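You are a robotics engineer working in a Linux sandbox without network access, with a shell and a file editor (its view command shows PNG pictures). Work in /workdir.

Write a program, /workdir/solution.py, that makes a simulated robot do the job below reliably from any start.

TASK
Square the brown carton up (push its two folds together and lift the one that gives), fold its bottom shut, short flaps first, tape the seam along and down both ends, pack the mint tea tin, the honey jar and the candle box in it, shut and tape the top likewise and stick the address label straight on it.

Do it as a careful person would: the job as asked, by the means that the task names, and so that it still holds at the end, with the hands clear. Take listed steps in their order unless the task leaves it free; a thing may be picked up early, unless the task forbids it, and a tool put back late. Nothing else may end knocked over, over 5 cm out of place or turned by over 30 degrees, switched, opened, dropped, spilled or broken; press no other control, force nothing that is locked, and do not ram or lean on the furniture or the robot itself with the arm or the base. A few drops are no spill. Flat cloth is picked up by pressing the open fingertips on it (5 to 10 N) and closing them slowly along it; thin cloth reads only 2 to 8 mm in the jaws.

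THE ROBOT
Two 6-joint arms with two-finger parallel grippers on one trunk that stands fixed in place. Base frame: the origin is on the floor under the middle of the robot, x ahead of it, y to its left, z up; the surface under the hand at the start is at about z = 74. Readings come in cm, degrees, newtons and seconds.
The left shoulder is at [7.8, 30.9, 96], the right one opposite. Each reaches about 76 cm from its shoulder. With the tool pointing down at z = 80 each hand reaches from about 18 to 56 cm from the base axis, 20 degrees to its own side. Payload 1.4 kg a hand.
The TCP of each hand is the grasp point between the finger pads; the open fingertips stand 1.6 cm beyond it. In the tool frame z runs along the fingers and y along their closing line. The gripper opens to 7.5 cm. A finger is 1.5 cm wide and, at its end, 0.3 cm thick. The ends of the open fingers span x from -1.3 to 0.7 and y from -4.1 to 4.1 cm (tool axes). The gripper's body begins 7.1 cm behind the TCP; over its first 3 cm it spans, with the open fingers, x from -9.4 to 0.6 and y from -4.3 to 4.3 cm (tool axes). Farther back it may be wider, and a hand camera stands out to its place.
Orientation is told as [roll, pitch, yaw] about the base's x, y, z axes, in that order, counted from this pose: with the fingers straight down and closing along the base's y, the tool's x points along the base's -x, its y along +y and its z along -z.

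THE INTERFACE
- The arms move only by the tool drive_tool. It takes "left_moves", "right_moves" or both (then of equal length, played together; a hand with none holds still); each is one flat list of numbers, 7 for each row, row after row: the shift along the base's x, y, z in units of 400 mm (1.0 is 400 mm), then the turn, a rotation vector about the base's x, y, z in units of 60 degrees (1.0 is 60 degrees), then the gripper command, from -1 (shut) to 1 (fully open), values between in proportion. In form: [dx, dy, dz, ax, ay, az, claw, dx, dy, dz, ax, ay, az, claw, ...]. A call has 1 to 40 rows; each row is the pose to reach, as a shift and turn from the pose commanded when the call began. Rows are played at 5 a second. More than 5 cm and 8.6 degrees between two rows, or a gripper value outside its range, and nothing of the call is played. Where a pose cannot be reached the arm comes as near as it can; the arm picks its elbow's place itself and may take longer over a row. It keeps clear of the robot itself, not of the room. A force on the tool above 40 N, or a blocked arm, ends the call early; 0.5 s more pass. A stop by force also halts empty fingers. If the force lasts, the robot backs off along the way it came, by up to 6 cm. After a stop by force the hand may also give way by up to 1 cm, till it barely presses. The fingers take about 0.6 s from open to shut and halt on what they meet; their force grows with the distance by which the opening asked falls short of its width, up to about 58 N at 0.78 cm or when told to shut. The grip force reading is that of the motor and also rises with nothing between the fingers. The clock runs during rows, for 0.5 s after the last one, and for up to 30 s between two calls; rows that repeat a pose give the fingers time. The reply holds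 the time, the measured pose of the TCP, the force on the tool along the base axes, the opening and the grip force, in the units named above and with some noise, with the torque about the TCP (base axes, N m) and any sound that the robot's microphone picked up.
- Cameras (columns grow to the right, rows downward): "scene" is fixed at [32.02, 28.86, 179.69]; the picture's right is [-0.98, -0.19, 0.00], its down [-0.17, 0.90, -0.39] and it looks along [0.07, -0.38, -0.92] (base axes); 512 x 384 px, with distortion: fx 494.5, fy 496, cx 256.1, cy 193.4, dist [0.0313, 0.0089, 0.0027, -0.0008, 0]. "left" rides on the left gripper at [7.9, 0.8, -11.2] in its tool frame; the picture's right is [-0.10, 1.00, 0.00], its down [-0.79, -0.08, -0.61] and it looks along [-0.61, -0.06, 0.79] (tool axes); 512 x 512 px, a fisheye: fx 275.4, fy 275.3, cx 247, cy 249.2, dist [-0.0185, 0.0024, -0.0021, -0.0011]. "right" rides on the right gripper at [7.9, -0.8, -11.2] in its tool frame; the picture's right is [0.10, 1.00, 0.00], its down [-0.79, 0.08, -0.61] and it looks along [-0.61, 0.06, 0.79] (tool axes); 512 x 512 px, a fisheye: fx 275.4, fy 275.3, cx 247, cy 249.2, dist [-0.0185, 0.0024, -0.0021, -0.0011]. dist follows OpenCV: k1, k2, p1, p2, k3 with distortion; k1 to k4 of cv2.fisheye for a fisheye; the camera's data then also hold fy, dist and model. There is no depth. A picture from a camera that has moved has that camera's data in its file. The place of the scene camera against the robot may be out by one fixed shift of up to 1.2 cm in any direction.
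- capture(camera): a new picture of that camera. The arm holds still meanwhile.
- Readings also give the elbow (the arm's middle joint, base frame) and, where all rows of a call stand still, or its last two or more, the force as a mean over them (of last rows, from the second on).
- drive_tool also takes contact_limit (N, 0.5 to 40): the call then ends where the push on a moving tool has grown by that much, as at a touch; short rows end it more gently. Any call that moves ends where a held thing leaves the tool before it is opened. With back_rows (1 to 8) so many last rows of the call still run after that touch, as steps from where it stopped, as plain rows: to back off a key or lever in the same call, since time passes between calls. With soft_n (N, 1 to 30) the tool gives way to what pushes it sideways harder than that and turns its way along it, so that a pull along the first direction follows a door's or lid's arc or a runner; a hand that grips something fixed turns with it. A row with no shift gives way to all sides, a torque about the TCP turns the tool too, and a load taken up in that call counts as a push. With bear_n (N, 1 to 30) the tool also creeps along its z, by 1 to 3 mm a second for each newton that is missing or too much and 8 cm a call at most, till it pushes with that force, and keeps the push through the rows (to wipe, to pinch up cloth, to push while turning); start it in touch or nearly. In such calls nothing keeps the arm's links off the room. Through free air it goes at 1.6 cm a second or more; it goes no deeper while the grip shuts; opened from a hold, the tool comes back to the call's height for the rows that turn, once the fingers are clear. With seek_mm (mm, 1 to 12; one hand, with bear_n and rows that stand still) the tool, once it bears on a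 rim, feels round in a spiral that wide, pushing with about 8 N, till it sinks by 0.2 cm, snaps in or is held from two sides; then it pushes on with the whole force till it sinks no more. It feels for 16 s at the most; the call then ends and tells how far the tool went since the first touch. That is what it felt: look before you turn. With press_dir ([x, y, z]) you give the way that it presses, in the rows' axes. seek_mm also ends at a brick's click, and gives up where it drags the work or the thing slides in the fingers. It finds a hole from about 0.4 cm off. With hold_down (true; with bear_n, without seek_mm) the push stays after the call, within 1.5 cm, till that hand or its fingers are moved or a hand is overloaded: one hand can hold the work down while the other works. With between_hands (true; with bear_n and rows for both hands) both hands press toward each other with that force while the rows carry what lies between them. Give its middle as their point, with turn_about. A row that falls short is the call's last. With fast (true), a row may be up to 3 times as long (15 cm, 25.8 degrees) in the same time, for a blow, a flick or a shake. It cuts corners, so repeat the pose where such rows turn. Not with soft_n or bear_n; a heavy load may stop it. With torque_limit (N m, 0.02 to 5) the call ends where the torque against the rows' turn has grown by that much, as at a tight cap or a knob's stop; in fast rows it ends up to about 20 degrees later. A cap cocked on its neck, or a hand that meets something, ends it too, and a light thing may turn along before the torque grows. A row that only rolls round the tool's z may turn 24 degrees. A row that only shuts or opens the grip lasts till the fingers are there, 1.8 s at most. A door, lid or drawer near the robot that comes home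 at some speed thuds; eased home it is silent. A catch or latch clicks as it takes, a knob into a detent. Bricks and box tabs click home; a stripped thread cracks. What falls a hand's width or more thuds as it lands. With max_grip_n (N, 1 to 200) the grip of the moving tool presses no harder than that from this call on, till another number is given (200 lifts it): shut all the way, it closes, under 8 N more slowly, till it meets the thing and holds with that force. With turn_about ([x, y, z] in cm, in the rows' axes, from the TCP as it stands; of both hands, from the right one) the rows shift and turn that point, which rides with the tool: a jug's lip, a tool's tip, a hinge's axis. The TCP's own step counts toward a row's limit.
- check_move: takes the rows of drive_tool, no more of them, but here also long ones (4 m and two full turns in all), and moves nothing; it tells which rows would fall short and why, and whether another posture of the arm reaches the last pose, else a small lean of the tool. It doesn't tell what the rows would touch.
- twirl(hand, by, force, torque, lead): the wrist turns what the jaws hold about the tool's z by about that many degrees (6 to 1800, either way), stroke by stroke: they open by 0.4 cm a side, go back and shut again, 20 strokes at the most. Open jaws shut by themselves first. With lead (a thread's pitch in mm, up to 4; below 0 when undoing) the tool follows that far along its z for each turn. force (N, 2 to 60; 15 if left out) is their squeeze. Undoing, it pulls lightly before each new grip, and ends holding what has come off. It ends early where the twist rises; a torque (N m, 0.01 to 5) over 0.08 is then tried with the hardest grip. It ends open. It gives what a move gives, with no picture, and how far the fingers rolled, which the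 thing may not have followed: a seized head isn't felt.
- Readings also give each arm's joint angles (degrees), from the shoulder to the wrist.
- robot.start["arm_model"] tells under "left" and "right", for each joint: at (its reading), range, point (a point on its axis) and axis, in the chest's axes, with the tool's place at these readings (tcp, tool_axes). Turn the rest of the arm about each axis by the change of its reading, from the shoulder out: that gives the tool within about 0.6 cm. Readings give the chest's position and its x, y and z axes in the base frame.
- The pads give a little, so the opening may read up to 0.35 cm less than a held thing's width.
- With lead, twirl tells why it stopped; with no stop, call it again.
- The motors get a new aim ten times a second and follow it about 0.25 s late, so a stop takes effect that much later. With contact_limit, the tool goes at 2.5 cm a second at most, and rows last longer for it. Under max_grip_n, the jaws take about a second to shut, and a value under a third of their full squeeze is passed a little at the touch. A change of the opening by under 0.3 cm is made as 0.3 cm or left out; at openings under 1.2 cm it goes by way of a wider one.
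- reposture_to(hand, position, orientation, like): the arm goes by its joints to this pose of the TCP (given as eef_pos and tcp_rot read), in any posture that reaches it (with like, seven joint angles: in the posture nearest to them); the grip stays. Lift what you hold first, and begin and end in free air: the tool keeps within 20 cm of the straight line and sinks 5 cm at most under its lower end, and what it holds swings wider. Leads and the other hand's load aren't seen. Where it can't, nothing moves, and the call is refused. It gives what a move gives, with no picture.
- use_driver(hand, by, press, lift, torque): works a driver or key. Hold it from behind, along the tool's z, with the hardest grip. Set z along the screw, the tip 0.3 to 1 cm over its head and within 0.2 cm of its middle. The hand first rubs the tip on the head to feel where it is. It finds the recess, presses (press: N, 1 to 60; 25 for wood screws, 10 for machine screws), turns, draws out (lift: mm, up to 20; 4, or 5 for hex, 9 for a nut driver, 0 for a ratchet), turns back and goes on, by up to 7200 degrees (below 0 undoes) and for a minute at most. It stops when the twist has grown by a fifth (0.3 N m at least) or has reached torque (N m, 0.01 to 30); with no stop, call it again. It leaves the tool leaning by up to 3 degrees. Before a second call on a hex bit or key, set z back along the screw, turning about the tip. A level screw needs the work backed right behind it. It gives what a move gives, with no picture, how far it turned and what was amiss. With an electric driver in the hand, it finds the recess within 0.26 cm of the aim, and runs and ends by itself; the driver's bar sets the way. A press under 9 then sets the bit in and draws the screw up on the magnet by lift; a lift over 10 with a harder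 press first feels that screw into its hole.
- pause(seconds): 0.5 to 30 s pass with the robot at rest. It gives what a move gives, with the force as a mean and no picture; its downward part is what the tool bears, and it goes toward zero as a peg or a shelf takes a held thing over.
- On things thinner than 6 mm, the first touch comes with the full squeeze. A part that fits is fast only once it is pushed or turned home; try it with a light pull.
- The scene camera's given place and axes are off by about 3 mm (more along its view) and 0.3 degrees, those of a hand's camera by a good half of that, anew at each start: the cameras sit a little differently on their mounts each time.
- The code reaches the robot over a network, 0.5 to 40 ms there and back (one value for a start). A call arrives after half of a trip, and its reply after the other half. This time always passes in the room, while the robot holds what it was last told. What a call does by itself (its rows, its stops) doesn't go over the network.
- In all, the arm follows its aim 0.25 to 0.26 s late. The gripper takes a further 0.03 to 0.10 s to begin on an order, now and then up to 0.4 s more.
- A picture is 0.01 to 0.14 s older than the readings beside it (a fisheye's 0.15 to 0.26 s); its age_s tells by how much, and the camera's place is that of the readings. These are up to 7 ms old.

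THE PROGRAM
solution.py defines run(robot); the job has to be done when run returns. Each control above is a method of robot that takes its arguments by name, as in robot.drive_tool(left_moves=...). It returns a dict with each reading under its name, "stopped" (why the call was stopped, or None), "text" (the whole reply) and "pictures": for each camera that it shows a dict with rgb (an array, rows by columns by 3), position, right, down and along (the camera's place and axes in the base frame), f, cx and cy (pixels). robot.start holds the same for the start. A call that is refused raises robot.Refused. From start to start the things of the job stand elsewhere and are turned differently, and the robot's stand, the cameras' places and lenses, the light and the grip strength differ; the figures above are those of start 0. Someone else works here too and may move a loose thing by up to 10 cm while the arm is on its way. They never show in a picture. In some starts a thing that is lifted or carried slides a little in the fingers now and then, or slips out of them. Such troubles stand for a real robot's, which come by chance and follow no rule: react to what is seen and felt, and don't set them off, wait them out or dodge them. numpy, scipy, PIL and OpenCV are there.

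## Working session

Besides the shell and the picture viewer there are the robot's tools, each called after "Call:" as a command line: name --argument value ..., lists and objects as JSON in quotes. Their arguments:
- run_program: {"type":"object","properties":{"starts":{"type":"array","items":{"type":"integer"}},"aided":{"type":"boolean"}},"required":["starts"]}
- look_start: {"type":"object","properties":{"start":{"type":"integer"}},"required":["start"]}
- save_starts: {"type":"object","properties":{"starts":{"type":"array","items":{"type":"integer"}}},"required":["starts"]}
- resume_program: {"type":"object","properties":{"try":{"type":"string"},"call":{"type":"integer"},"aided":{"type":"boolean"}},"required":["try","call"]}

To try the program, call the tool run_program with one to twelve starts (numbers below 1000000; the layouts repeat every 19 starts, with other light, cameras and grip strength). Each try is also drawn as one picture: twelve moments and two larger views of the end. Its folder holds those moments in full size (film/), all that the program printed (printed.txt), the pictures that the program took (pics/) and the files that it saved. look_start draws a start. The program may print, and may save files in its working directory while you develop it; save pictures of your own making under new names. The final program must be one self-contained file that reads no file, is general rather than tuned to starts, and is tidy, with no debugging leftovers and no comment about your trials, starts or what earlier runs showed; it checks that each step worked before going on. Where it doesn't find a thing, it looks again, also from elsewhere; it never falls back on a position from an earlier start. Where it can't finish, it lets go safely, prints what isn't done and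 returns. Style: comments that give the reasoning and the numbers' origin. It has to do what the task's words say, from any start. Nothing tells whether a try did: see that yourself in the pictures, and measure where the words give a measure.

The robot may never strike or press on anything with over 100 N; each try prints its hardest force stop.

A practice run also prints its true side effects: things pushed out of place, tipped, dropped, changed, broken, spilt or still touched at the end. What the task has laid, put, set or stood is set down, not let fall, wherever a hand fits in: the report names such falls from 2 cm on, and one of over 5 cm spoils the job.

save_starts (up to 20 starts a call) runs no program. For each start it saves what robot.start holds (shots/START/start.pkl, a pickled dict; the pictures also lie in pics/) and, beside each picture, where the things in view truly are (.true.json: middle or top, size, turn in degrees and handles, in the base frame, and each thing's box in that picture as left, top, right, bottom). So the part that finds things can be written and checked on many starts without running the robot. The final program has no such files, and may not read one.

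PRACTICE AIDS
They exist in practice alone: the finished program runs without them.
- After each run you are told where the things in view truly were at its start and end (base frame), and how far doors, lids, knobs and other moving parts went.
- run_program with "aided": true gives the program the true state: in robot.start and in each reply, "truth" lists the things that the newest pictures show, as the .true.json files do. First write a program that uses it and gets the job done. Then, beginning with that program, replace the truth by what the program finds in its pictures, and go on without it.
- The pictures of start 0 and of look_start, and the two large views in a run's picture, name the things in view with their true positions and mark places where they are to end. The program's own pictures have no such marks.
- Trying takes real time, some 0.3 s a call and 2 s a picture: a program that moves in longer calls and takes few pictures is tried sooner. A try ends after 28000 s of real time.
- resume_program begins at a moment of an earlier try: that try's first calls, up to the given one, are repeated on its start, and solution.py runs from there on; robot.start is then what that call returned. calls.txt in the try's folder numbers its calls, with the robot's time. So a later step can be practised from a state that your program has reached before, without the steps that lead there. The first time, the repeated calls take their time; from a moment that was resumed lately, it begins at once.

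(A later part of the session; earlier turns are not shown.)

```bash
cd /workdir && cat p/c_plan.py p/d_calib.py
```

```text
# ---------------------------------------------------------------- clearance and paths

# The robot's own platform, mast and head, measured in its pictures, and the table.
PLATFORM = box((0, 0, 84), (31.6, 90, 8.4))
BODY = [PLATFORM, box((-4.6, 0, 115), (7, 7, 60)), box((-3, 0, 146), (20, 26, 16))]
TABLE_TOP = box((60, 0, TABLE - 5), (90, 200, 10))
EYE = vec(7.9, 0.8, -11.2)             # the left hand's camera in its tool frame; the right one's is mirrored

# Tool rotations to choose from: every 10 degrees of lean, and every 15 degrees about the fingers.
ROTATIONS = np.array([rz(way) @ ry(-lean) @ rz(roll - way) @ DOWN for lean in range(0, 100, 10)
                      for way in np.arange(0, 360, 360 / max(1, round(30 * sin(lean)))) for roll in range(0, 360, 15)])


def hand_balls(side, gap):
    """Balls (x, y, z, radius) that outline the hand in the tool frame.

    A finger is a wedge: from its end it thickens by 21 degrees on the outside and widens by 55 degrees toward -x.
    """
    rows, half = [], gap / 2
    for back in (0, 1, 2, 3.2, 4.5, 5.9):
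        thick, wide = 0.3 + 0.39 * back, 1.1 + 1.45 * back
        rows += [(x, y, 1.6 - back, 0) for x in np.linspace(0.3, 0.3 - wide, 2 + int(back / 2)) for y in (-half - thick, half + thick)]
        r, cores = (0.9 * thick, [0]) if gap < 1 else (thick / 2, [-half - thick / 2, half + thick / 2])
        rows += [(x, y, 1.6 - back, r) for x in np.linspace(0.3 - r, 0.3 - wide + 1.8 * r, 3) for y in cores if back]
    rails = ((-5.3, max(3.6, half + 1.9)), (-7.5, 3.5))
    rows += [(x, y, z, 0.8) for x in np.linspace(-8.7, -0.3, 5) for z, wide in rails for y in np.linspace(-wide, wide, 5)]
    rows += [(-4.4, 0, z, 3.0) for z in (-10, -12.5, -15, -17.5)]
    rows += [(8.6, 0.8 * side, -12.1, 1.9), (5.2, 0.5 * side, -12, 1.1), (2, 0.3 * side, -11.6, 1.1)]
    return np.array(rows)


def forearm_start(joints, axes):
    """The forearm is cranked: it starts beside the elbow."""
    d = joints[3] - joints[2]
    return joints[3] - (d * cos(ELBOW_BEND) + np.cross(axes[1], d) * sin(ELBOW_BEND)) * cos(ELBOW_BEND)


def arm_balls(side, q, hand):
    """Centres, for each row of q, and radii of the hand's balls and of 12 more along the arm, the upper arm's last."""
    p, R, joints, axes = chain(side, q)
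    crank = forearm_start(joints, axes)
    links = [joints[4] + (joints[3] - joints[4]) * t for t in (0.4, 1)]
    links += [joints[3] + (crank - joints[3]) * t for t in (0.17, 0.34, 0.5, 0.67, 0.84)]
    links += [joints[2] + (joints[1] - joints[2]) * t for t in (0.2, 0.4, 0.6)] + [joints[2], crank]
    centres = np.concatenate([p[:, None] + hand[:, :3] @ R.transpose(0, 2, 1), np.stack(links, 1)], 1)
    return centres, np.r_[hand[:, 3], [4.2] * 10, 6, 6]


def link_boxes(side, q, gap, shift=0):
    p, R, joints, axes = chain(side, q)
    crank = forearm_start(joints, axes)
    hand = (((-1.5, 0, 0.1), (4, gap + 2, 3)), ((-3.5, 0, -3), (8, gap + 5, 3)), ((-4.5, 0, -6.4), (10, max(10, gap + 5.7), 4)),
            ((-4.4, 0, -14), (6, 6, 12)), ((6.5, 0.8 * side, -11.7), (8, 4.5, 4.5)))
    boxes = [box(p + R @ vec(*centre), size, R) for centre, size in hand]
    boxes += [bar(joints[3], joints[4], 6.5), bar(crank, joints[3], 7), bar(joints[1], joints[2], 7.5),
              box((joints[2] + crank) / 2, (10, 10, 15), frame(crank - joints[2], axes[1]))]
    return [(centre + shift, axes, half) for centre, axes, half in boxes]


@dataclass
class Space:
    """What an arm has to keep clear of."""
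    things: list
    work: list = ()        # what the fingertips are to touch: the nearer to them, the less room is asked for
    guarded: list = ()     # the other arm as the robot believes it to stand, which its own guard goes by

    def plus(self, things=(), work=()):
        return Space([*self.things, *things], [*self.work, *work], self.guarded)

    def beside(self, arm, q=None, gap=None):
        """The same with this arm standing in it."""
        q, gap = arm.aim if q is None else q, arm.grip if gap is None else gap
        p, R = arm.pose_at(q)
        held = [box(p + R @ ball[:3], [1.8 * ball[3]] * 3, R) for ball in arm.held]
        return Space([*self.things, *link_boxes(arm.side, arm.true(q), gap, arm.shift), *held], self.work,
                     [*self.guarded, *link_boxes(arm.side, q, gap)])


def clearance(arm, q, gap, space):
    """The least distance between the arm and the things in space, for each row of q."""
    q, bare = np.atleast_2d(q), hand_balls(arm.side, gap)
    hand = np.vstack([bare, arm.held])
    centres, radii = arm_balls(arm.side, arm.true(q), hand)
    centres += arm.shift
    room = box_distance(centres, space.things) - radii
    if len(space.work):
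        far = np.r_[norm(np.c_[hand[:, 0], abs(hand[:, 1]) - gap / 2, hand[:, 2]] - TIP), [30] * 12]
        near = box_distance(centres, space.work) - radii + 0.3 * (far < 3)
        room = np.minimum(room, np.where(far < 1.5, 9, near * np.maximum(1, 10 / np.maximum(far, 1))))
    centres, radii = arm_balls(arm.side, q, bare)
    guard = (box_distance(centres, space.guarded) - radii).min(1) - 1
    platform = (box_distance(centres[:, :-5], [PLATFORM]) - radii[:-5]).min(1) - 0.5
    return np.minimum(room.min(1), np.minimum(guard, platform))


def strain(margin, room=2.0):
    """Cost of a posture: nothing with 12 degrees to the joints' limits and 2 cm of room."""
    return np.where(margin < 1, 999, np.maximum(2 - margin / 6, 0) ** 2 + 9 * np.maximum(2 - room, 0) ** 2)


def posture_cost(arm, p, R, gap, space, wish=0, room=2.0, keep=300):
    """The cost of each pose, on top of wish. Clearance is dear, so all but the most promising are ruled out."""
    q, margin = arm.solve(p, R)
    cost = strain(margin) + wish
    best = np.argsort(cost)[:keep]
    total = cost + 999
    total[best] = cost[best] + 9 * np.maximum(room - clearance(arm, q[best], gap, space), 0) ** 2
    if len(q) == 1: print('      m %.0f c %.1f' % (margin[0], clearance(arm, q, gap, space)[0]), end='')  # DEV
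    return total


def best_pose(arm, points, rotations, gap, space, wish=0, above=3.0):
    """Of these poses of the fingertips, the one that fits best, also on the way down to it."""
    p, R = tip_at(points, rotations)
    wish = wish + strain(arm.solve(p + above * Z, R)[1])
    cost = posture_cost(arm, p + above * Z, R, gap, space, posture_cost(arm, p, R, gap, space, wish, keep=2000))
    k = cost.argmin()
    print('  hand pose', arm.name, R[k, :, 2] * 10, '%.0f' % cost[k])  # DEV
    if cost[k] > 500:
        raise Trouble(f'the {arm.name} arm cannot reach {p[k].round()}')
    return p[k], R[k]


def thread(arm, stages, gap=0, stiff=1.0, keep=400):
    """Picks one pose of each stage (positions, rotations, costs, space) so that all fit and the joints move little.

    Returns the poses and their total cost.
    """
    layers = []
    for positions, rotations, costs, space in stages:
        positions = np.broadcast_to(positions, (len(rotations), 3))
        q, margin = arm.solve(positions, rotations)
        costs = costs + 0 * margin
        ok = np.flatnonzero(margin >= 1)
        if not len(ok):
            raise Trouble(f'the {arm.name} arm cannot reach {positions[0].round()}')
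        # Clearance is dear, so it is reckoned for a random share of the candidates when there are very many.
        ok = ok[np.argsort(strain(margin[ok]) + costs[ok] + np.random.default_rng(0).uniform(0, 2, len(ok)))[:4 * keep]]
        cost = strain(margin[ok], clearance(arm, q[ok], gap, space)) + costs[ok]
        best = np.argsort(cost)[:keep]
        ok, cost, back = ok[best], cost[best], None
        if layers:
            q0, cost0 = layers[-1][2:4]
            ways = cost0 + stiff * (dot(q[ok], q[ok])[:, None] + dot(q0, q0) - 2 * q[ok] @ q0.T) / 900
            back, cost = ways.argmin(1), cost + ways.min(1)
        layers.append((positions[ok], rotations[ok], q[ok], cost, back))
    k = layers[-1][3].argmin()
    total, poses = layers[-1][3][k], []
    for positions, rotations, _, _, back in layers[::-1]:
        poses.append((positions[k], rotations[k]))
        k = None if back is None else back[k]
    return poses[::-1], total


def blend(keys, rotations):
    """A function that interpolates the rotations given at these values of its argument."""
    if len(keys) == 1:
        return lambda key: rotations[0]
    order = np.argsort(keys)
    slerp = Slerp(vec(*keys)[order], Rotation.from_matrix(np.array(rotations)[order]))
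    return lambda key: slerp(np.clip(key, min(keys), max(keys))).as_matrix()


def plan_tips(rig, paths, keys, space_at, choices=None, gap=0, stiff=3.0):
    """Chooses how the hands stand while their fingertips follow {arm: function of a key}.

    choices: {arm: function of a key that gives the rotations to choose from}. Returns {arm: function from a key to a pose}.
    """
    chosen = {}
    for arm in list(paths) * len(paths):      # two hands take turns, each making way for the other
        other, stages = rig.other(arm), []
        for i, key in enumerate(keys):
            point, space = paths[arm](key), space_at(arm, key)
            if other in chosen:
                space = space.beside(other, other.solve(*chosen[other][i])[0], gap)
            elif other in paths:
                way = unit(unit((paths[other](key) - point) * (1, 1, 0)) + 0.7 * other.side * Y)
                space = space.plus([box((paths[other](key) + point) / 2 + 19 * way, (40, 60, 60), frame(Z, way))])
            else:
                space = space.beside(other)
            rotations = choices[arm](key) if choices else ROTATIONS
            stages.append((point - rotations @ TIP, rotations, 0, space))
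        chosen[arm], cost = thread(arm, stages, gap, stiff)
        print('  tips', arm.name, 'cost %.0f' % cost, [np.round(R[:, 2], 2).tolist() for _, R in (chosen[arm][0], chosen[arm][-1])])  # DEV

    def poses(arm):
        rotation = blend(keys, [R for _, R in chosen[arm]])
        return lambda key: tip_at(paths[arm](key), rotation(key))

    return {arm: poses(arm) for arm in paths}


def backed(pose, by):
    """The pose drawn back along the fingers."""
    return pose[0] - pose[1][..., 2] * by, pose[1]


def raised(pose, by):
    return pose[0] + Z * by, pose[1]


def joint_line(side, q0, q1, step, turn):
    """Postures on the straight line in joint space, no farther apart than this at the tool."""
    p, R = forward(side, q0 + np.linspace(0, 1, 9)[:, None] * (q1 - q0))
    longest = max(norm(np.diff(p, axis=0)).max() / step, norm(rotvec(R[1:] @ R[:-1].transpose(0, 2, 1))).max() / turn)
    count = max(1, math.ceil(8 * longest))
    return q0 + np.arange(1, count + 1)[:, None] / count * (q1 - q0)


def find_path(arm, q0, q1, gap, space, upright=None, room=2.0):
    """Postures to pass on the way to q1, found by growing a tree of free lines from each end until they meet.

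    upright: a direction in the tool frame that is to stay within 40 degrees of up.
    """
    ends = np.array([q0, q1])
    end_room, end_places = clearance(arm, ends, gap, space), forward(arm.side, ends)[0]

    def advance(a, b):
        """The postures on the line from a to b as far as it is free, and whether that is all of it."""
        q = joint_line(arm.side, a, b, 1.5, 4)
        # Where an end lies close to something, the room asked for grows with the distance from that end.
        needed = np.minimum((end_room - 0.25 + 0.15 * norm(forward(arm.side, q)[0][:, None] - end_places)).min(1), room)
        level = np.full(len(q), True) if upright is None else (arm.pose_at(q)[1] @ upright)[:, 2] > cos(40)
        for i in range(0, len(q), 12):
            free = level[i:i + 12] & (clearance(arm, q[i:i + 12], gap, space) >= needed[i:i + 12])
            if not free.all():
                return q[:i + free.argmin()], False
        return q, True

    def grow(tree, q):
        """A tree is a list of paths from its end. Extends the path that comes nearest to q."""
        path = min(tree, key=lambda path: norm((path[-1] - q) * (2, 2, 2, 1, 1, 0.5)))
        line, there = advance(path[-1], q)
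        if there or len(line) > 1:
            tree.append(path + [line[-1 if there else -2]])
        return there

    rng, trees = np.random.default_rng(1), ([[q0]], [[q1]])
    met = grow(trees[0], q1)
    trees[1].append([q1, q1])
    for i in range(1200):
        if met:
            break
        own, other = trees[i % 2], trees[1 - i % 2]
        p, R = arm.pose_at(own[rng.integers(len(own))][-1])
        spread = rng.uniform(0.5, 4)
        via, margin = arm.solve(p + spread * (rng.normal(0, 2, 3) + Z * rng.uniform(0, 4) - R[:, 2] * rng.uniform(0, 3)),
                                turned(rng.normal(0, 7 * spread, 3)) @ R)
        count = len(own)
        if margin > 2 and abs(via[4] - 90) < 80:
            grow(own, via)
        met = len(own) > count and grow(other, own[-1][-1])
    if not met:
        raise Trouble(f'no free way for the {arm.name} arm')
    rest, path = trees[0][-1][1:] + trees[1][-1][-2::-1], [q0]
    while rest:
        k = next((k for k in range(len(rest) - 1, 0, -1) if advance(path[-1], rest[k])[1]), 0)
        path, rest = path + [rest[k]], rest[k + 1:]
    return path[1:]


def travel(rig, arm, pose, space, gap=None, upright=None, hold=1):
    """Takes an arm through free air to a pose."""
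    q, margin = arm.solve(*pose)
    if margin < -1:
        raise Trouble(f'the {arm.name} arm cannot reach {pose[0].round()}')
    gap = arm.grip if gap is None else gap
    path = find_path(arm, arm.aim, q, max(gap, arm.gap), space.beside(rig.other(arm)), upright)
    postures = np.vstack([joint_line(arm.side, a, b, 3.5, 7) for a, b in zip([arm.aim] + path, path)] + [q] * hold)
    arm.grip, arm.trim = gap, np.zeros(6)
    rig.play({arm: [(posture, NO_FORCE) for posture in postures]})


def park(rig, arm, space):
    """Takes an arm out to its own side, high over the table and out of the other's way."""
    travel(rig, arm, arm.pose_at(vec(-35, -10, 98, 72, 90, 0)), space, gap=0)
# ---------------------------------------------------------------- calibration

# Before anything has been seen: nothing on the table is over 8 cm high, except for the leaflet on its stand at the back.
UNSEEN = Space(BODY + [box((60, 0, TABLE), (90, 200, 16)), box((62, -17, 87.3), (1, 66, 32.8), ry(36))])


def calibration_postures(arm, count):
    """Postures that spread all joints over the range that the job uses, with the camera toward the back of the table."""
    q = np.random.default_rng(1).uniform((-25, -20, 45, -40, 35, -105), (65, 60, 140, 75, 145, 105), (12000, 6))
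    p, R = forward(arm.side, q)
    inside = (abs(p - vec(38, 15 * arm.side, 96)) < vec(14, 40, 8)).all(1) & (R[:, 2, 2] < -0.2)
    facing = dot(R @ vec(-0.35, 0, 0.94), unit(vec(60, -15, 80) - p - R @ EYE)) > 0.72
    q = q[inside & facing]
    left = list(q[clearance(arm, q, 0, UNSEEN) > 4.5][:count])
    order = [arm.aim]
    while left:
        order.append(left.pop(int(np.argmin([abs(posture - order[-1]).max() for posture in left]))))
    return order[1:]


def matched_rays(views):
    """SIFT matches between all pairs of views: both views' numbers, and both rays in their cameras' axes."""
    found = []
    for view in views:
        sift = cv2.SIFT_create(1200, contrastThreshold=0.02, enable_precise_upscale=True)
        points, looks = sift.detectAndCompute(cv2.cvtColor(view.rgb, cv2.COLOR_RGB2GRAY), view.mask)
        found.append((view.rays(np.array([point.pt for point in points])), np.sqrt(looks / looks.sum(1, keepdims=True))))
    rows = []
    for i, (rays_i, looks_i) in enumerate(found):
        for j, (rays_j, looks_j) in enumerate(found[:i]):
            alike = looks_i @ looks_j.T
            own, partner = np.arange(len(alike)), alike.argmax(1)
            best, mutual = alike[own, partner], alike.argmax(0)[partner] == own
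            alike[own, partner] = 0
            good = mutual & (1 - best < 0.6 * (1 - alike.max(1)))
            if good.sum() >= 8:
                rows.append(np.c_[np.tile((i, j), (good.sum(), 1)), rays_i[good], rays_j[partner[good]]])
    rows = np.vstack(rows)
    rows = rows[::max(1, len(rows) // 10000)]
    return rows[:, 0].astype(int), rows[:, 1].astype(int), rows[:, 2:5], rows[:, 5:]


def ray_misses(views, matches):
    """By how many pixels each pair of rays misses, and the point where they come closest."""
    i, j, a, b = matches
    places, axes = np.array([view.p for view in views]), np.array([view.R for view in views])
    a, b, baseline = apply(axes[i], a), apply(axes[j], b), places[j] - places[i]
    plane_a, plane_b, across = np.cross(baseline, a), np.cross(baseline, b), np.cross(a, b)
    miss = 275 * dot(plane_a, b) / np.sqrt(dot(plane_a, plane_a) + dot(plane_b, plane_b) + 1e-6)
    return miss, places[i] + a * (dot(plane_b, across) / (dot(across, across) + 1e-9))[:, None]


def fit_rig(rig, views):
    """Sets the joints' zeros, the arms' shifts and the cameras' mounts so that matching rays meet.

    Returns the matched points in space.
    """
    matches = matched_rays(views)
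    # Spread of each unknown beforehand, after what the robot's description says: first the scene camera, then each arm.
    spread = np.r_[[0.8] * 3, [0.3] * 3, np.tile([6] * 6 + [3] * 3 + [0.15] * 3 + [0.2] * 3, 2)]

    def misses(x):
        rig.scene_shift, rig.scene_turn = x[:3], turned(x[3:6])
        for arm, own in zip(rig.arms, x[6:].reshape(2, -1)):
            arm.offsets, arm.shift, arm.eye_shift, arm.eye_turn = own[:6], own[6:9], own[9:12], turned(own[12:])
        for view in views:
            view.place(rig)
        return ray_misses(views, matches)

    x = np.zeros(len(spread))
    for scale in np.repeat((30, 15, 8, 4, 2, 1, 0.7, 0.7), 2):      # pixels beyond which a match counts less and less
        miss = misses(x)[0]
        weight = 0.3 / scale / (1 + (miss / scale) ** 2)
        slopes = np.array([(misses(x + d)[0] - miss) * 1000 * weight for d in np.eye(len(x)) / 1000])
        x = x - np.linalg.solve(slopes @ slopes.T + np.diag(spread ** -2), slopes @ (miss * weight) + x / spread ** 2)
    miss, points = misses(x)
    if (abs(miss) < 2).mean() < 0.4:
        raise Trouble('the cameras do not agree with one another')
    return points[abs(miss) < 1]


def calibration_views(rig, count=16):
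    for arm in rig.arms:
        park(rig, arm, UNSEEN)
    views = [rig.capture('scene')]
    for arm in rig.arms:
        for q in calibration_postures(arm, count):
            # Three rows at rest, because a hand camera's picture is up to a quarter of a second old.
            travel(rig, arm, arm.pose_at(q), UNSEEN, hold=3)
            views.append(rig.capture(arm.name))
        park(rig, arm, UNSEEN)
    return views
```

```bash
cd /workdir && cat p/e_things.py p/f_see.py
```

```text
# ---------------------------------------------------------------- what the things look like

# Colours as brightness, log(red/green) and log(green/blue), each against the table's, as the pictures show them.
TINTS = {'red': (-0.35, 0.72, -0.13), 'crimson': (-0.35, 0.58, -0.33), 'orange': (-0.2, 0.2, 0.48), 'gold': (0.05, -0.08, 0.33),
         'green': (-0.85, -0.5, 0), 'white': (0.45, -0.21, -0.28), 'black': (-0.5, -0.22, -0.31), 'wood': (0, 0, 0)}
TINT_SPREAD = vec(0.45, 0.14, 0.18)


def rectangle(u, v, z, length, width, step=2.5):
    """Points along a level rectangle and its direction there, as an array of (point, direction)."""
    corners = vec(u, v, z) + vec((-1, -1, 0), (1, -1, 0), (1, 1, 0), (-1, 1, 0)) * vec(length, width, 0) / 2
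    marks = []
    for a, b in zip(corners, np.roll(corners, -1, 0)):
        count = max(1, round(norm(b - a) / step))
        marks += [(a + (b - a) * t, unit(b - a)) for t in (np.arange(count) + 0.5) / count]
    return np.array(marks)


def ring(u, v, z, radius, count=14):
    turns = rz(np.arange(count) * 360 / count)
    return np.stack([vec(u, v, z) + turns[..., 0] * radius, turns[..., 1]], 1)


def posts(length, width, *heights):
    return np.array([(point, Z) for point in grid([-length / 2, length / 2], [-width / 2, width / 2], heights)])


def point_of(x, y, z):
    return np.stack(np.broadcast_arrays(x, y, z), -1)


@dataclass
class Thing:
    """A rigid thing, in its own frame: u along it, v across it and the height above the table.

    Its place may be given by arrays, for as many places at once.
    """
    name: str
    solids: list       # boxes that fill it
    marks: list        # its sharp edges, as (point, direction)
    spots: dict        # colour: points that show this colour from most sides
    x: float = 0
    y: float = 0
    yaw: float = 0
    z: float = TABLE

    @property
    def R(self):
        return rz(self.yaw)

    def at(self, u=0.0, v=0.0, z=0.0):
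        return point_of(self.x, self.y, self.z) + self.R @ vec(u, v, z)

    def placed(self, points):
        return self.at()[..., None, :] + points @ np.swapaxes(self.R, -1, -2)

    def boxes(self):
        return [(self.at(*centre), self.R @ R, half) for centre, R, half in self.solids]

    def edges(self, pick=slice(None)):
        marks = np.vstack(self.marks)[pick]
        return self.placed(marks[:, 0]), marks[:, 1] @ np.swapaxes(self.R, -1, -2)


# All sizes are measured in the pictures. The goods stand on the tray's floor, 0.6 cm above the table.
TIN = Thing('mint tea tin', [box((0, 0, 4), (5, 5, 6.8))],
            [rectangle(0, 0, 7.35, 4.9, 4.9, 1.3), rectangle(0, 0, 6.2, 5, 5), rectangle(0, 0, 0.6, 4.8, 4.8), posts(4.8, 4.8, 2, 3.5, 5)],
            {'green': grid([-1.9, 1.9], [-1.9, 1.9], [1.3, 5.3]), 'gold': grid([-1.5, 1.5], [-1.5, 1.5], [7.3])})
JAR = Thing('honey jar', [box((0, 0, 3.8), (4.5, 4.5, 6.4), rz(turn)) for turn in (0, 45)],
            [ring(0, 0, 7, 2.35), ring(0, 0, 5.8, 2.45), ring(0, 0, 0.6, 2.45)],
            {'gold': ring(0, 0, 7, 1.7, 8)[:, 0], 'orange': ring(0, 0, 5, 2.3, 6)[:, 0]})
CANDLES = Thing('candle box', [box((0, 0, 3.1), (9, 4.6, 5))],
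                [rectangle(0, 0, 5.6, 9, 4.6, 1.5), rectangle(0, 0, 0.6, 9, 4.6), posts(9, 4.6, 1.8, 3.1, 4.4)],
                {'crimson': grid([-3.7, -1.2, 1.2, 3.7], [-1.6, 1.6], [1.5, 5])})
TRAY = Thing('tray', [box((0, 0, 0.7), (22, 14, 1.4))], [rectangle(0, 0, 0.8, 21.3, 13.4, 1.5)], {})
# The label lies on its feeder and stands 2.4 cm out over its near end.
LABEL = Thing('label', [box((2.6, 0, 3.7), (11.8, 12, 7.4)), box((0, 0, 7.3), (11.4, 7.6, 0.3))], [rectangle(0, 0, 7.5, 11.4, 7.6, 1)],
              {'white': grid([-5.2, -1.5, 2, 5.2], [-3.3, 3.3], [7.5]), 'black': grid([0, 3.5, 7.2], [-4.9, 4.9], [4, 7.3])})
# The tape gun lies on its side: handle, roll and roller.
GUN = Thing('tape gun', [box((-9.1, -1.65, 2.9), (12.4, 2.4, 3.2)), box((11, -3.2, 2.9), (8.5, 4, 5.6), rz(-35))]
            + [box((3.65, 1.05, 2.9), (10, 4.3, 5), rz(turn)) for turn in (0, 45, 90, 135)],
            [rectangle(-9.1, -1.65, 4.25, 12.2, 2, 1.5), rectangle(-9.1, -1.65, 1.5, 12.2, 2, 1.5), ring(3.65, 1.05, 5.4, 5.3, 20),
             ring(3.65, 1.05, 5.4, 3.7), ring(3.65, 1.05, 0.6, 5.3), ring(13.9, -4.8, 5.7, 1.05, 8)],
            {'red': np.vstack([grid([-14, -11, -8, -5], [-1.65], [2.2, 3.8]), ring(3.65, 1.05, 5.4, 2.3, 4)[:, 0]]),
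             'orange': ring(3.65, 1.05, 5, 4.6, 8)[:, 0]})
# The leaflet leans back on its stand; its place is the middle of its foot.
LEAFLET = Thing('leaflet', [box(ry(30.6) @ Z * 15.2, (1, 42, 30.6), ry(30.6))], [rectangle(-15.4, 0, 0, 30, 41.9) @ ry(120.6).T], {})

# The carton between the middle planes of its board.
LENGTH, WIDTH, HEIGHT, FLAP, BOARD = 22.05, 15.3, 9.6, 7.6, 0.35
FLAT = 3.5             # the angle between its walls as it lies flat
SHORT, LONG = ('left', 'right'), ('near', 'far')
# Points on its panels' edges: the panel, how far along each of its two sides, and which side the edge runs along.
# The hinges are left to the walls, and the corners to the long walls.
CARTON_MARKS = np.array([(panel, s, t, 1) for panel in range(12) for t in (1, -1)[:1 + (panel < 4)]
                         for s in np.linspace(-0.85, 0.85, 5 if panel % 4 < 2 else 7)]
                        + [(panel, s, t, 2) for panel in range(2, 12) for s in (1, -1) for t in (-0.6, 0, 0.6)])


@dataclass
class Carton:
    """u runs to its right end, v to its far wall and w to the end that is up. Lying, that end faces the robot.

    Its place and angles may be given by arrays, for as many cartons at once.
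    """
    x: float
    y: float
    yaw: float
    skew: float = 90       # the angle between its walls
    left: float = 0        # the flaps at the end that is up: 0 in line with their walls and 90 shut
    right: float = 0
    near: float = 0
    far: float = 0
    under: float = 0       # all flaps at the other end
    lying: float = 0       # 1 on its near wall, 0 on its end, and between the two while it is turned
    name = 'carton'
    spots = {}

    @property
    def R(self):
        return rz(self.yaw) @ rx(90 * self.lying)

    def at(self, u=0.0, v=0.0, w=0.0):
        z = (0.2 + WIDTH / 2 * sin(self.skew)) * sin(90 * self.lying) + (HEIGHT / 2 + max(0.2, FLAP * cos(self.under))) * cos(90 * self.lying)
        return point_of(self.x, self.y, TABLE + z) + self.R @ vec(u, v, w)

    def wall(self, name):
        """The middle of a wall, half its length as a vector, and its inward normal."""
        R = self.R
        along, across = R[..., 0] * LENGTH / 2, apply(R, rz(self.skew)[..., 0]) * WIDTH / 2
        side = -1 if name in ('left', 'near') else 1
        if name in SHORT:
            return self.at() + side * along, across, side * unit(np.cross(R[..., 2], across))
        return self.at() + side * across, along, -side * R[..., 1]

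    def flap(self, name, angle, end=1):
        """The middle of a flap's hinge, the flap's direction from there, and the direction in which it folds."""
        middle, _, inward = self.wall(name)
        up, angle = end * self.R[..., 2], np.asarray(angle)[..., None]
        # The short flaps fold in under the long ones, so their hinges lie a board's thickness lower.
        return middle + up * (HEIGHT / 2 - 0.4 * (name in SHORT)), up * cos(angle) + inward * sin(angle), inward * cos(angle) - up * sin(angle)

    def panels(self):
        """The walls, the upper flaps and the other flaps, each as its middle and half of each of its sides."""
        walls, flaps = [], {1: [], -1: []}
        for name in SHORT + LONG:
            middle, along, _ = self.wall(name)
            walls += [middle, along, self.R[..., 2] * (HEIGHT / 2 - 0.4 * (name in SHORT))]
            for end, angle in ((1, getattr(self, name)), (-1, self.under)):
                hinge, out, _ = self.flap(name, angle, end)
                flaps[end] += [hinge + out * FLAP / 2, along - unit(along) * 0.2, out * FLAP / 2]
        vectors = np.stack(np.broadcast_arrays(*walls, *flaps[1], *flaps[-1]), -2)
        return vectors.reshape(*vectors.shape[:-2], 12, 3, 3)

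    def boxes(self):
        return [(middle, np.column_stack([unit(a), unit(b), unit(np.cross(a, b))]), vec(norm(a), norm(b), BOARD / 2))
                for middle, a, b in self.panels()]

    def edges(self, pick=slice(None)):
        panel, s, t, way = CARTON_MARKS[pick].T
        panels, panel = self.panels(), panel.astype(int)
        points = panels[..., panel, 0, :] + s[:, None] * panels[..., panel, 1, :] + t[:, None] * panels[..., panel, 2, :]
        return points, unit(panels)[..., panel, way.astype(int), :]


def boxes_of(things):
    return [solid for thing in things for solid in thing.boxes()]
# ---------------------------------------------------------------- seeing

def hidden(eye, points, boxes):
    """Whether a box stands between the eye and each point. The boxes count as a little smaller than they are."""
    start = points + unit(eye - points) * 0.3
    blocked = np.zeros(points.shape[:-1], bool)
    for centre, R, half in boxes:
        a, way = (start - centre) @ R, (eye - start) @ R + 1e-9
        reach = np.sign(way) * np.maximum(half - 0.3, 0.02)
        blocked |= np.maximum(((-reach - a) / way).max(-1), 0) < np.minimum(((reach - a) / way).min(-1), 1)
    return blocked


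class View:
    """A picture prepared for fitting models to it."""

    def __init__(self, camera, rig):
        self.camera = camera
        self.free = self.free_of_robot(rig)
        rgb = camera.rgb.astype(np.float32)
        # The table, which fills most of the picture, gives the camera's brightness and colour cast.
        light = np.log(cv2.GaussianBlur(rgb, (0, 0), 1) + 12) @ np.float32([[1 / 3, 1, 0], [1 / 3, -1, 1], [1 / 3, 0, -1]])
        table = camera.project(grid(range(28, 58, 2), range(-60, 30, 2), [TABLE]))[None]
        table = self.read(light, table)[self.read(self.free, table) > 0.9]
        self.tint = light - np.float32(np.median(table[table[:, 1] > 0.15] if len(table) > 30 else light[self.free > 0], 0))
        # Edges as vectors of twice their angle, so that opposite gradients add up and grain cancels out.
        smooth = np.sqrt(cv2.GaussianBlur(rgb, (0, 0), 0.8))
        gx, gy = cv2.Sobel(smooth, -1, 1, 0), cv2.Sobel(smooth, -1, 0, 1)
        energy = (gx * gx + gy * gy).sum(-1)
        scale = self.free / (energy + cv2.GaussianBlur(energy, (0, 0), 2) + 4 * np.median(energy[self.free > 0]))
        self.edges = np.dstack([(gy * gy - gx * gx).sum(-1) * scale, -2 * (gx * gy).sum(-1) * scale])
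        self.blurred = {}

    def free_of_robot(self, rig):
        camera = self.camera
        mask = camera.mask.copy()
        boxes = BODY[1:] if camera.name == 'scene' else []
        for arm in rig.arms:
            q, gap = camera.postures[arm.name]
            if arm.name == camera.name:
                # Each finger moves about 22 pixels for each cm that it opens.
                for half, side in ((GRIPPER_OUTLINE[:8], 1), (GRIPPER_OUTLINE[8:], -1)):
                    cv2.fillConvexPoly(mask, cv2.convexHull(np.int32([*half, *(half + (side * 11 * gap, 0))])), 0) if gap > 1 else None
            else:
                boxes = boxes + link_boxes(arm.side, arm.true(q), gap, arm.shift)
        for centre, R, half in boxes:
            corners = centre + grid(*[(-1, 0, 1)] * 3) * (half + 0.5) @ R.T
            ahead = unit(corners - camera.p) @ camera.R[:, 2] > 0.2
            if ahead.sum() > 2:
                cv2.fillConvexPoly(mask, cv2.convexHull(np.int32(camera.project(corners[ahead]))), 0)
        return np.float32(cv2.erode(mask, np.ones((5, 5)), borderValue=0) > 0)

    @staticmethod
    def read(picture, pixels):
        return cv2.remap(picture, pixels.astype(np.float32), None, cv2.INTER_LINEAR)

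    def sees(self, points, boxes):
        return self.read(self.free, self.camera.project(points)[None])[0] * ~hidden(self.camera.p, points, boxes)

    def edge_match(self, points, directions, blur):
        """About 1 where the picture has an edge at the point and along the direction, about 0 in grain."""
        if blur not in self.blurred:
            self.blurred[blur] = cv2.GaussianBlur(self.edges, (0, 0), blur) * (1.3 + 0.5 * blur)
        pixels = self.camera.project(points)
        way = unit(self.camera.project(points + directions * 0.1) - pixels + 1e-6)
        found = self.read(self.blurred[blur], pixels)
        return found[..., 0] * (way[..., 0] ** 2 - way[..., 1] ** 2) + found[..., 1] * 2 * way[..., 0] * way[..., 1]

    def tint_match(self, points, tints):
        pixels = self.camera.project(points)
        off = (self.read(self.tint, pixels) - tints) / TINT_SPREAD
        free = self.read(self.free, pixels)
        return np.exp(-dot(off, off) / 2) * free, free


def colour_score(views, thing):
    if not thing.spots:
        return 0
    points = thing.placed(np.vstack(list(thing.spots.values())))
    tints = np.vstack([[TINTS[name]] * len(own) for name, own in thing.spots.items()])
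    match, seen = sum(np.array(view.tint_match(points, tints)) for view in views)
    return (match / (seen + 1)).mean(-1)


def edge_score(views, model, boxes, blur, samples):
    """A function that tells for an array of models how well the edges are found that are in sight as this one stands.

    A score of 0.5 means that most of them are.
    """
    seen = np.array([view.sees(model.edges()[0], boxes + model.boxes()) > 0.9 for view in views])
    pick = np.random.default_rng(0).permutation(np.flatnonzero(seen.any(0)))[:samples]
    seen = seen[:, pick]

    def score(models):
        points, directions = np.broadcast_arrays(*models.edges(pick))
        found = [view.edge_match(points[:, own], directions[:, own], blur).sum(1) for view, own in zip(views, seen) if own.any()]
        return sum(found, np.zeros(len(points))) / max(seen.sum(), 12)

    return score


def vary(model, reach, score, tries):
    """The model with the fields named in reach changed, by no more than that, so that its score is highest."""
    now, span = vec(*[getattr(model, name) for name in reach]), vec(*reach.values())
    best, least = search(lambda x: -score(replace(model, **dict(zip(reach, x.T)))), now - span, now + span, tries, 3)
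    return replace(model, **dict(zip(reach, best))), -least


def locate(views, model, far, turn, others=(), **more):
    """Finds a thing within far cm and turn degrees of where the model has it; more: other fields to fit, and by how much.

    Returns the fitted model and its score.
    """
    boxes, guesses = boxes_of(others), [model]
    radius = norm((model.edges()[0] - model.at())[:, :2]).max()
    if far > 2:
        steps, turns = np.arange(-far, far, 1.3), np.linspace(-turn, turn, 1 + 2 * round(turn * radius / 90))
        places = grid(model.x + steps, model.y + steps, model.yaw + turns)
        by_edges, scores = edge_score(views, model, boxes, 5, 50), []
        for part in np.array_split(places, 1 + len(places) // 3000):
            models = replace(model, x=part[:, 0], y=part[:, 1], yaw=part[:, 2])
            # A thing does not stand in another one: the tin's lid is as golden as the jar's.
            scores.append((colour_score(views, models) if model.spots else by_edges(models)) - (box_distance(models.at(0, 0, 4), boxes) < 1))
        scores, guesses = np.concatenate(scores), []
        # Creases and print look much like edges, so the best few places all get a closer look.
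        for _ in range(2 if model.spots else 5):
            x, y, yaw = places[scores.argmax()]
            guesses.append(replace(model, x=x, y=y, yaw=yaw))
            scores[norm(places[:, :2] - (x, y)) < 3] = -9
    reach, fits = dict(x=2, y=2, yaw=min(turn, 200 / radius), **more), []
    for guess in guesses:
        points = guess.edges()[0]
        near = sorted(views, key=lambda view: -view.sees(points, boxes).mean() / norm(view.camera.p - guess.at()))[:6]
        by_edges = edge_score(near, guess, boxes, 3.5, 70)
        guess = vary(guess, reach, lambda models: by_edges(models) + colour_score(near, models) / 2, 700)[0]
        guess, score = vary(guess, {name: span * 0.3 for name, span in reach.items()}, edge_score(near, guess, boxes, 2, 120), 150)
        fits.append((score + colour_score(near, replace(guess, x=vec(guess.x))), guess, near))
    _, model, near = max(fits, key=lambda fit: fit[0])
    return vary(model, {name: span * 0.12 for name, span in reach.items()}, edge_score(near, model, boxes, 1, 400), 100)


def flap_angle(views, carton, name, low, high):
    """The angle in this range at which the pictures show the flap's edges best, and its score."""
    panel = 4 + (SHORT + LONG).index(name)
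    angles = np.arange(low, high + 1, 1.5)
    points, directions = replace(carton, **{name: angles}).edges(CARTON_MARKS[:, 0] == panel)
    boxes = [solid for i, solid in enumerate(carton.boxes()) if i != panel]
    found = seen = 0
    for view in views:
        weights = view.sees(points.reshape(-1, 3), boxes).reshape(len(angles), -1)
        found, seen = found + (view.edge_match(points, directions, 1.5) * weights).sum(1), seen + weights.sum(1)
    score = found / np.maximum(seen, 0.5 * len(views) * points.shape[1])
    return angles[score.argmax()], score.max()
```

```bash
cd /workdir && cat p/g_bench.py p/h_gun.py p/j_flaps.py p/n_run.py
```

```text
# ---------------------------------------------------------------- the bench: what is known about the table

class Bench:
    """The robot with what it has seen of the table."""

    def __init__(self, rig):
        self.rig, self.left, self.right = rig, rig.left, rig.right
        self.things = {}         # by name, all that stands on the table
        self.views = []          # the latest look
        self.bare = None         # for each square cm, the distance to the table's edge or to something unknown

    @property
    def carton(self):
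        return self.things['carton']

    def note(self, thing):
        self.things[thing.name] = thing
        return thing

    def others(self, *names):
        return [thing for name, thing in self.things.items() if name not in names]

    def space(self, *without):
        return Space(BODY + [TABLE_TOP] + boxes_of(self.others(*without)))

    def bare_at(self, points):
        x, y = np.clip(np.round(points[..., :2] - (10, -90)).astype(int), 0, (69, 139)).T
        return self.bare[x, y].T

    def view(self, arm, target, space, way=None, distance=36.0):
        """A hand camera's picture of the target, if possible from this direction."""
        rig = self.rig
        space = space.beside(rig.other(arm))
        blockers = link_boxes(-arm.side, rig.other(arm).q, 0) + BODY

        def poses(x):
            sight = rz(x[:, 0]) @ ry(90 + x[:, 1])
            # The fingers cover the picture's lower half; what lies 12 degrees off the tool's axis is in the clear.
            R = sight @ rz(x[:, 2]) @ ry(12)
            eye = target - sight[..., 2] * x[:, 3:]
            return eye - R @ (EYE * (1, arm.side, 1)), R, eye

        def cost(x):
            p, R, eye = poses(x)
            q = arm.solve(p, R)[0]
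            wish = ((x[:, 3] - distance) / 6) ** 2 + (norm(q - arm.aim) / 120) ** 2
            wish += 12 * (1 - unit(eye - target) @ (Z if way is None else unit(way)))
            line = target + np.linspace(0.2, 1, 6)[:, None, None] * (eye - target)
            return posture_cost(arm, p, R, arm.grip, space, wish + 5 * (box_distance(line, blockers).min(0) < 4), room=4, keep=120)

        x, least = search(cost, (-180, 25, -180, 0.7 * distance), (180, 90, 180, 1.4 * distance), 2500, 3)
        if least > 200:
            raise Trouble(f'the {arm.name} camera cannot be brought to bear')
        p, R, _ = poses(x[None])
        travel(rig, arm, (p[0], R[0]), space, hold=3)
        return rig.capture(arm.name)

    def look(self, model, *arms, aim=False, least=0.35, **more):
        """Finds a thing that should be where the model has it, but may have been moved by a hand's breadth.

        The first pictures are taken from where the arms stand, unless aim is set. more: other fields to fit.
        """
        for way in (Z + 0.5 * Y, Z - 0.5 * X, Z + 0.5 * X):
            space = self.space(model.name).plus(model.boxes())
            cameras = [self.view(arm, model.at(), space, way * (1, arm.side, 1)) if aim else self.rig.capture(arm.name) for arm in arms]
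            self.views = [View(camera, self.rig) for camera in cameras + [self.rig.capture('scene')]]
            (found, score), (moved, better) = [locate(self.views, model, far, turn, self.others(model.name), **more)
                                               for far, turn in ((0, 8), (12, 30))]
            if better > score + 0.05:
                found, score = moved, better
            report(self, model, found, score)  # DEV
            if score > least:
                return self.note(found)
            aim = True
        raise Trouble(f'the {model.name} is not to be seen')

    def approach(self, name, poses, gap, **more):
        """Brings the hands to poses(thing), {arm: pose}, and sees from there where the thing is now."""
        for _ in range(4):
            thing = self.things[name]
            planned = poses(thing)
            for arm, pose in planned.items():
                travel(self.rig, arm, pose, self.space(), gap, hold=3)
            seen = self.look(thing, *planned, **more)
            there = all(norm(arm.goal[0] - pose[0]) < 0.1 for arm, pose in planned.items())
            if there and norm(seen.at() - thing.at()) < 1.5 and abs(seen.yaw - thing.yaw) < 9:
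                return seen
        raise Trouble(f'the {name} does not stay where it is')

    def best_place(self, thing, wish, give, room, extra=lambda places: 0):
        """The thing at the place (x, y, yaw) that comes nearest to the wish and leaves it room.

        give: by how much each may miss the wish at a cost of 1. room: balls, in the thing's frame and with their height
        above the table, that have to be free; those on the table also have to lie on its bare top.
        """
        boxes = BODY + boxes_of(self.others(thing.name))

        def cost(places):
            points = point_of(*places.T[:2], TABLE)[:, None] + room[:, :3] @ rz(-places[:, 2])
            lack = np.maximum(room[:, 3] - box_distance(points, boxes), 0).max(1)
            off = np.maximum(1 - self.bare_at(points[:, room[:, 2] == 0]) / 2, 0).mean(1)
            return norm((places - wish) / give) ** 2 + 9 * lack ** 2 + 40 * off + extra(places)

        (x, y, yaw), least = search(cost, vec(*wish) - 4 * vec(*give), vec(*wish) + 4 * vec(*give), 1500, 4)
        print('  place', thing.name, fmt((x, y, yaw)), 'cost %.1f' % least)  # DEV
        return replace(thing, x=x, y=y, yaw=yaw)

    def survey_pictures(self):
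        """Pictures from above of each arm's side of the table."""
        cameras = []
        for arm, targets in ((self.left, ((36, 16), (42, -8))), (self.right, ((40, -26), (38, -54)))):
            cameras += [self.view(arm, vec(*target, TABLE + 3), UNSEEN, distance=42) for target in targets]
            park(self.rig, arm, UNSEEN)
        return cameras

    def find_all(self, cameras):
        """Finds everything, in the parts of the table that the arms can work in. The last four cameras look from above."""
        rig, views = self.rig, [View(camera, self.rig) for camera in cameras]

        def find(model, where, far, turn, least=0.3, **more):
            guess = replace(model, **dict(zip(('x', 'y', 'yaw'), where)))
            region = guess.at() + grid([-1, 0, 1], [-1, 0, 1], [0]) * far * 0.7
            # Each part of the region is searched in the views that show it best.
            quality = np.array([view.sees(region, []) * unit(view.camera.p - region)[:, 2] / norm(view.camera.p - region) for view in views])
            found = locate([views[i] for i in np.unique(np.argsort(-quality, 0)[:2])], guess, far, turn, self.others(model.name), **more)[0]
            found, score = locate(views, found, 0, min(turn, 10), self.others(model.name), **more)
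            if score < least:
                raise Trouble(f'the {model.name} is not to be seen')
            return self.note(found)

        # Matching pictures with one another leaves the height of the whole open by a centimetre or two; the label settles it.
        label = find(LABEL, (50, 14, 0), 24, 50, z=2)
        drop = Z * (label.z - TABLE)
        rig.scene_shift, rig.left.shift, rig.right.shift = rig.scene_shift - drop, rig.left.shift - drop, rig.right.shift - drop
        for camera in cameras:
            camera.place(rig)
        self.note(replace(label, z=TABLE))
        find(LEAFLET, (60, -17, 0), 20, 20)
        find(GUN, (40, -54, 0), 22, 50)
        find(Carton(0, 0, 0, FLAT, lying=1), (38, -24, -95), 20, 40, least=0.2)
        candles, tin = find(CANDLES, (36, 16, 0), 26, 90), find(TIN, (36, 16, 0), 26, 45)
        middle, row = (candles.at() + tin.at()) / 2, candles.at() - tin.at()
        jar = find(JAR, (*middle[:2], 0), 12, 0, least=0.25)
        # The tray's rim hardly shows against the table, but the goods stand in a row along its middle.
        find(TRAY, (jar.x, jar.y, math.degrees(math.atan2(row[1], row[0]))), 0, 5, least=0)
        self.map_table(views)

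    def map_table(self, views):
        """Bare table is what looks like wood from some side, or lies under a known thing."""
        cells = grid(range(10, 80), range(-90, 50), [TABLE]).reshape(70, 140, 3)
        wood = np.sort([view.tint_match(cells, 0)[0] for view in views], 0)[-2] > 0.55
        known = box_distance(cells + Z, boxes_of(self.others('carton'))) < 2.5
        bare = cv2.morphologyEx(np.uint8((wood | known) & (cells[..., 0] > 16)), cv2.MORPH_CLOSE, np.ones((3, 3)))
        self.bare = cv2.distanceTransform(np.pad(bare, 1), cv2.DIST_L2, 3)[1:-1, 1:-1]
# ---------------------------------------------------------------- handling the tape gun

# In the gun's frame: where its handle is gripped, its roller, and its centre of mass (from the torque that it causes).
HANDLE, ROLLER, GUN_MASS, GUN_WEIGHT = vec(-5.5, -1.7, 2.5), vec(14, -4.9, 2.9), vec(3, 0.3, 2.6), 4.2
HANDLE_WIDTH = 2.17
GUN_BALLS = np.vstack([balls(ring(3.65, 1.05, 2.9, 2.8, 8)[:, 0], 2.7), balls(grid([-14, -11, -8], [-1.65], [2.9]), 1.6),
                       balls(grid([10], [-2], [1.6, 4.2]), 1.5), balls(grid([14], [-4.9], [1.4, 4.4]), 1.2)])
# Only with the hand's camera toward the roller does the wrist have the range for a whole seam. As the gun lies at first,
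# the wrist cannot turn that far, so it is first laid aside at another angle with the plain grip.
PLAIN_GRIP, WORK_GRIP = ry(-18) @ DOWN, ry(-18) @ rz(180) @ DOWN


def gun_in_hand(grip):
    return np.c_[(GUN_BALLS[:, :3] - HANDLE) @ grip, GUN_BALLS[:, 3]]


def take_gun(bench, grip):
    rig, arm = bench.rig, bench.right
    for _ in range(3):
        gun = bench.approach(GUN.name, lambda gun: {arm: (gun.at(*HANDLE) + 8 * Z, gun.R @ grip)}, gap=6)
        rig.move(arm, (gun.at(*HANDLE) + 3 * Z, gun.R @ grip), step=2)
        rig.settle(arm)
        rig.shift(arm, -3 * Z, hold=1)
        rig.jaws(arm, 0, max_grip_n=200)
        if abs(arm.gap - HANDLE_WIDTH) < 0.3:
            arm.held, arm.load = gun_in_hand(grip), (GUN_WEIGHT, (GUN_MASS - HANDLE) @ grip)
            rig.shift(arm, 5 * Z, step=1.5)
            return bench.things.pop(GUN.name)
        rig.jaws(arm, 6)
        rig.shift(arm, 8 * Z, step=2)
    raise Trouble('the tape gun cannot be gripped')


def put_gun(bench, place, grip):
    rig, arm = bench.rig, bench.right
    travel(rig, arm, (place.at(*HANDLE) + 4 * Z, place.R @ grip), bench.space())
    rig.settle(arm)
    rig.shift(arm, -4 * Z, step=0.8, hold=1)
    arm.let_go()
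    rig.jaws(arm, 6)
    rig.shift(arm, 8 * Z, step=2, hold=2)
    return bench.look(place, arm)


def lay_gun_aside(bench, flat):
    """Lays the gun out of the way of the flat carton's next place, and so that it can be taken up for work."""
    arm, gun = bench.right, bench.things[GUN.name]
    room = np.vstack([GUN_BALLS + (0, 0, 0, 2), GUN_BALLS * (1, 1, 0, 0)])

    def awkward(places):
        guns = replace(gun, x=places[:, 0], y=places[:, 1], yaw=places[:, 2])
        margins = [arm.solve(guns.at(*HANDLE) + up * Z, guns.R @ grip)[1] for grip in (PLAIN_GRIP, WORK_GRIP) for up in (0, 8)]
        near = box_distance(guns.placed(GUN_BALLS[:, :3]), flat.boxes()[:4]) - GUN_BALLS[:, 3]
        return 3 * strain(np.min(margins, 0)) + 2 * np.maximum(8 - near.min(1), 0) ** 2

    place = bench.best_place(gun, (gun.x, min(gun.y, -58), gun.yaw + 15), (5, 5, 20), room, awkward)
    take_gun(bench, PLAIN_GRIP)
    put_gun(bench, place, PLAIN_GRIP)
# ---------------------------------------------------------------- the flaps

def rest_angle(held):
    """Where a flap comes to rest after it has been held at this angle for some seconds, as measured."""
    return 0.62 * held - 3.5 * np.sign(held)


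def push_flaps(bench, jobs, push, radius=6.0, avoid=None):
    """Pushes flaps round their hinges with the fingertips. jobs: {arm: (flap, angle, offset along its hinge)}.

    avoid: {arm: more boxes to keep clear of at the end}. The fingers stay there; returns their ways back.
    """
    rig, carton = bench.rig, bench.carton
    way = {arm: np.sign(to - getattr(carton, name)) for arm, (name, to, _) in jobs.items()}

    def angle(arm, share):
        name, to, _ = jobs[arm]
        return np.interp(share, (0, 1), (getattr(carton, name) - 18 * way[arm], to))

    def moved(arm, share):
        return max(0, (angle(arm, share) - getattr(carton, jobs[arm][0])) * way[arm])

    def state(share):
        return replace(carton, **{name: getattr(carton, name) + moved(arm, share) * way[arm] for arm, (name, _, _) in jobs.items()})

    def point(arm, share):
        name, _, offset = jobs[arm]
        hinge, out, fold = carton.flap(name, angle(arm, share))
        return hinge + out * radius - fold * 0.4 * way[arm] + unit(carton.wall(name)[1]) * offset

    def force(arm, share):
        return carton.flap(jobs[arm][0], angle(arm, share))[2] * way[arm] * push * min(1, moved(arm, share) / 15)

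    def space_at(arm, share):
        return bench.space('carton').plus(work=state(share).boxes() + (avoid or {}).get(arm, []) * (share == 1))

    span = max(abs(angle(arm, 1) - angle(arm, 0)) for arm in jobs)
    keys = np.linspace(0, 1, 2 + int(span / 40)).tolist()
    poses = plan_tips(rig, {arm: lambda share, arm=arm: point(arm, share) for arm in jobs}, keys, space_at)
    for arm in jobs:
        travel(rig, arm, backed(poses[arm](0), 2.5), bench.space(), gap=0)
        rig.settle(arm)
    shares = np.linspace(0, 1, int(span / 5))
    rig.follow({arm: [(*poses[arm](share), force(arm, share)) for share in shares] for arm in jobs}, steer=list(jobs))
    bench.note(state(1))
    ways_back = {}
    for arm, (name, to, _) in jobs.items():
        free = np.interp(rest_angle(to) * way[arm] - 15, (angle(arm, 0) * way[arm], to * way[arm]), (0, 1))
        ways_back[arm] = [poses[arm](share) for share in np.linspace(1, free, 8)] + [backed(poses[arm](free), 3)]
    return ways_back


def let_flaps_go(bench, ways_back, names):
    """Waits until the creases have set, and takes the fingers back as the flaps spring after them."""
    bench.rig.robot.pause(seconds=8)
    for arm in ways_back:
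        arm.trim = np.zeros(6)
    bench.rig.follow(ways_back)
    bench.note(replace(bench.carton, **{name: rest_angle(getattr(bench.carton, name)) for name in names}))


def inspect(bench, names, *arms):
    """Looks at the carton and measures the angles of these flaps."""
    carton = bench.look(bench.carton, *arms, aim=True, least=0.25, skew=3)
    angles = {name: flap_angle(bench.views, carton, name, -75, 125) for name in names}
    print('  FLAPS', *[f'{k} {a:.0f} ({s:.2f})' for k, (a, s) in angles.items()], '| true', flaps_text())  # DEV
    return bench.note(replace(carton, **{name: angle for name, (angle, score) in angles.items() if score > 0.25}))


def bend_pair(bench, names, angle, push):
    """Both hands push opposite flaps at once, so that the light carton stays where it is."""
    arms = (bench.left, bench.right) if names == SHORT else (bench.right, bench.left)
    let_flaps_go(bench, push_flaps(bench, {arm: (name, angle, 0) for arm, name in zip(arms, names)}, push), names)


def fold_bottom(bench):
    """The short flaps are bent far into the carton, so that they stay level and the long ones can pass over them."""
    bend_pair(bench, SHORT, 156, 3.5)
    inspect(bench, SHORT + LONG, *bench.rig.arms)
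    bend_pair(bench, LONG, 89, 5)
    inspect(bench, LONG, *bench.rig.arms)


def spread_flaps(bench):
    """Bends the flaps outward, to make room for the hand."""
    bend_pair(bench, LONG, -60, 5)
    bend_pair(bench, SHORT, -60, 3)
    inspect(bench, SHORT + LONG, *bench.rig.arms)


def fold_top(bench):
    """The goods keep the left flap from being bent far enough to stay, so it is held until a long flap covers it."""
    rig, left, right = bench.rig, bench.left, bench.right
    covering = [replace(bench.carton, near=angle).boxes()[6] for angle in (50, 70, 90)]
    back = push_flaps(bench, {left: ('left', 100, 3), right: ('right', 156, 2)}, 3.5, avoid={left: covering})
    rig.move(left, (*left.goal, -6 * Z))
    let_flaps_go(bench, {right: back[right]}, ['right'])
    back = push_flaps(bench, {right: ('near', 88, 3)}, 4)
    left.trim = np.zeros(6)
    rig.move(left, backed(left.goal, 5))
    bench.note(replace(bench.carton, left=90))
    back.update(push_flaps(bench, {left: ('far', 88, -3)}, 4))
    let_flaps_go(bench, back, LONG)
    inspect(bench, LONG, *rig.arms)
# ---------------------------------------------------------------- the job

def bottom_place(bench):
    # There has to be room for the carton to be sheared both ways, and behind it for it to be tipped over.
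    room = [grid([-15, 15], [-5, 5], [3, 20]), grid([-11, -4, 4, 11], [14], [0.1]), grid([-11, -4, 4, 11], [19], [13])]
    return work_place(bench, Carton(0, 0, 0), (36, -21, -58), (3, 3, 4), balls(np.vstack(room), 2))


def top_place(bench):
    # The flaps are spread over the goods' heads, but must leave the hand a way to them.
    return work_place(bench, Carton(0, 0, 0, under=90), (38, -12, -74), (3, 2, 10), balls(rectangle(0, 0, 8, LENGTH + 6, WIDTH + 6, 4)[:, 0], 3))
```

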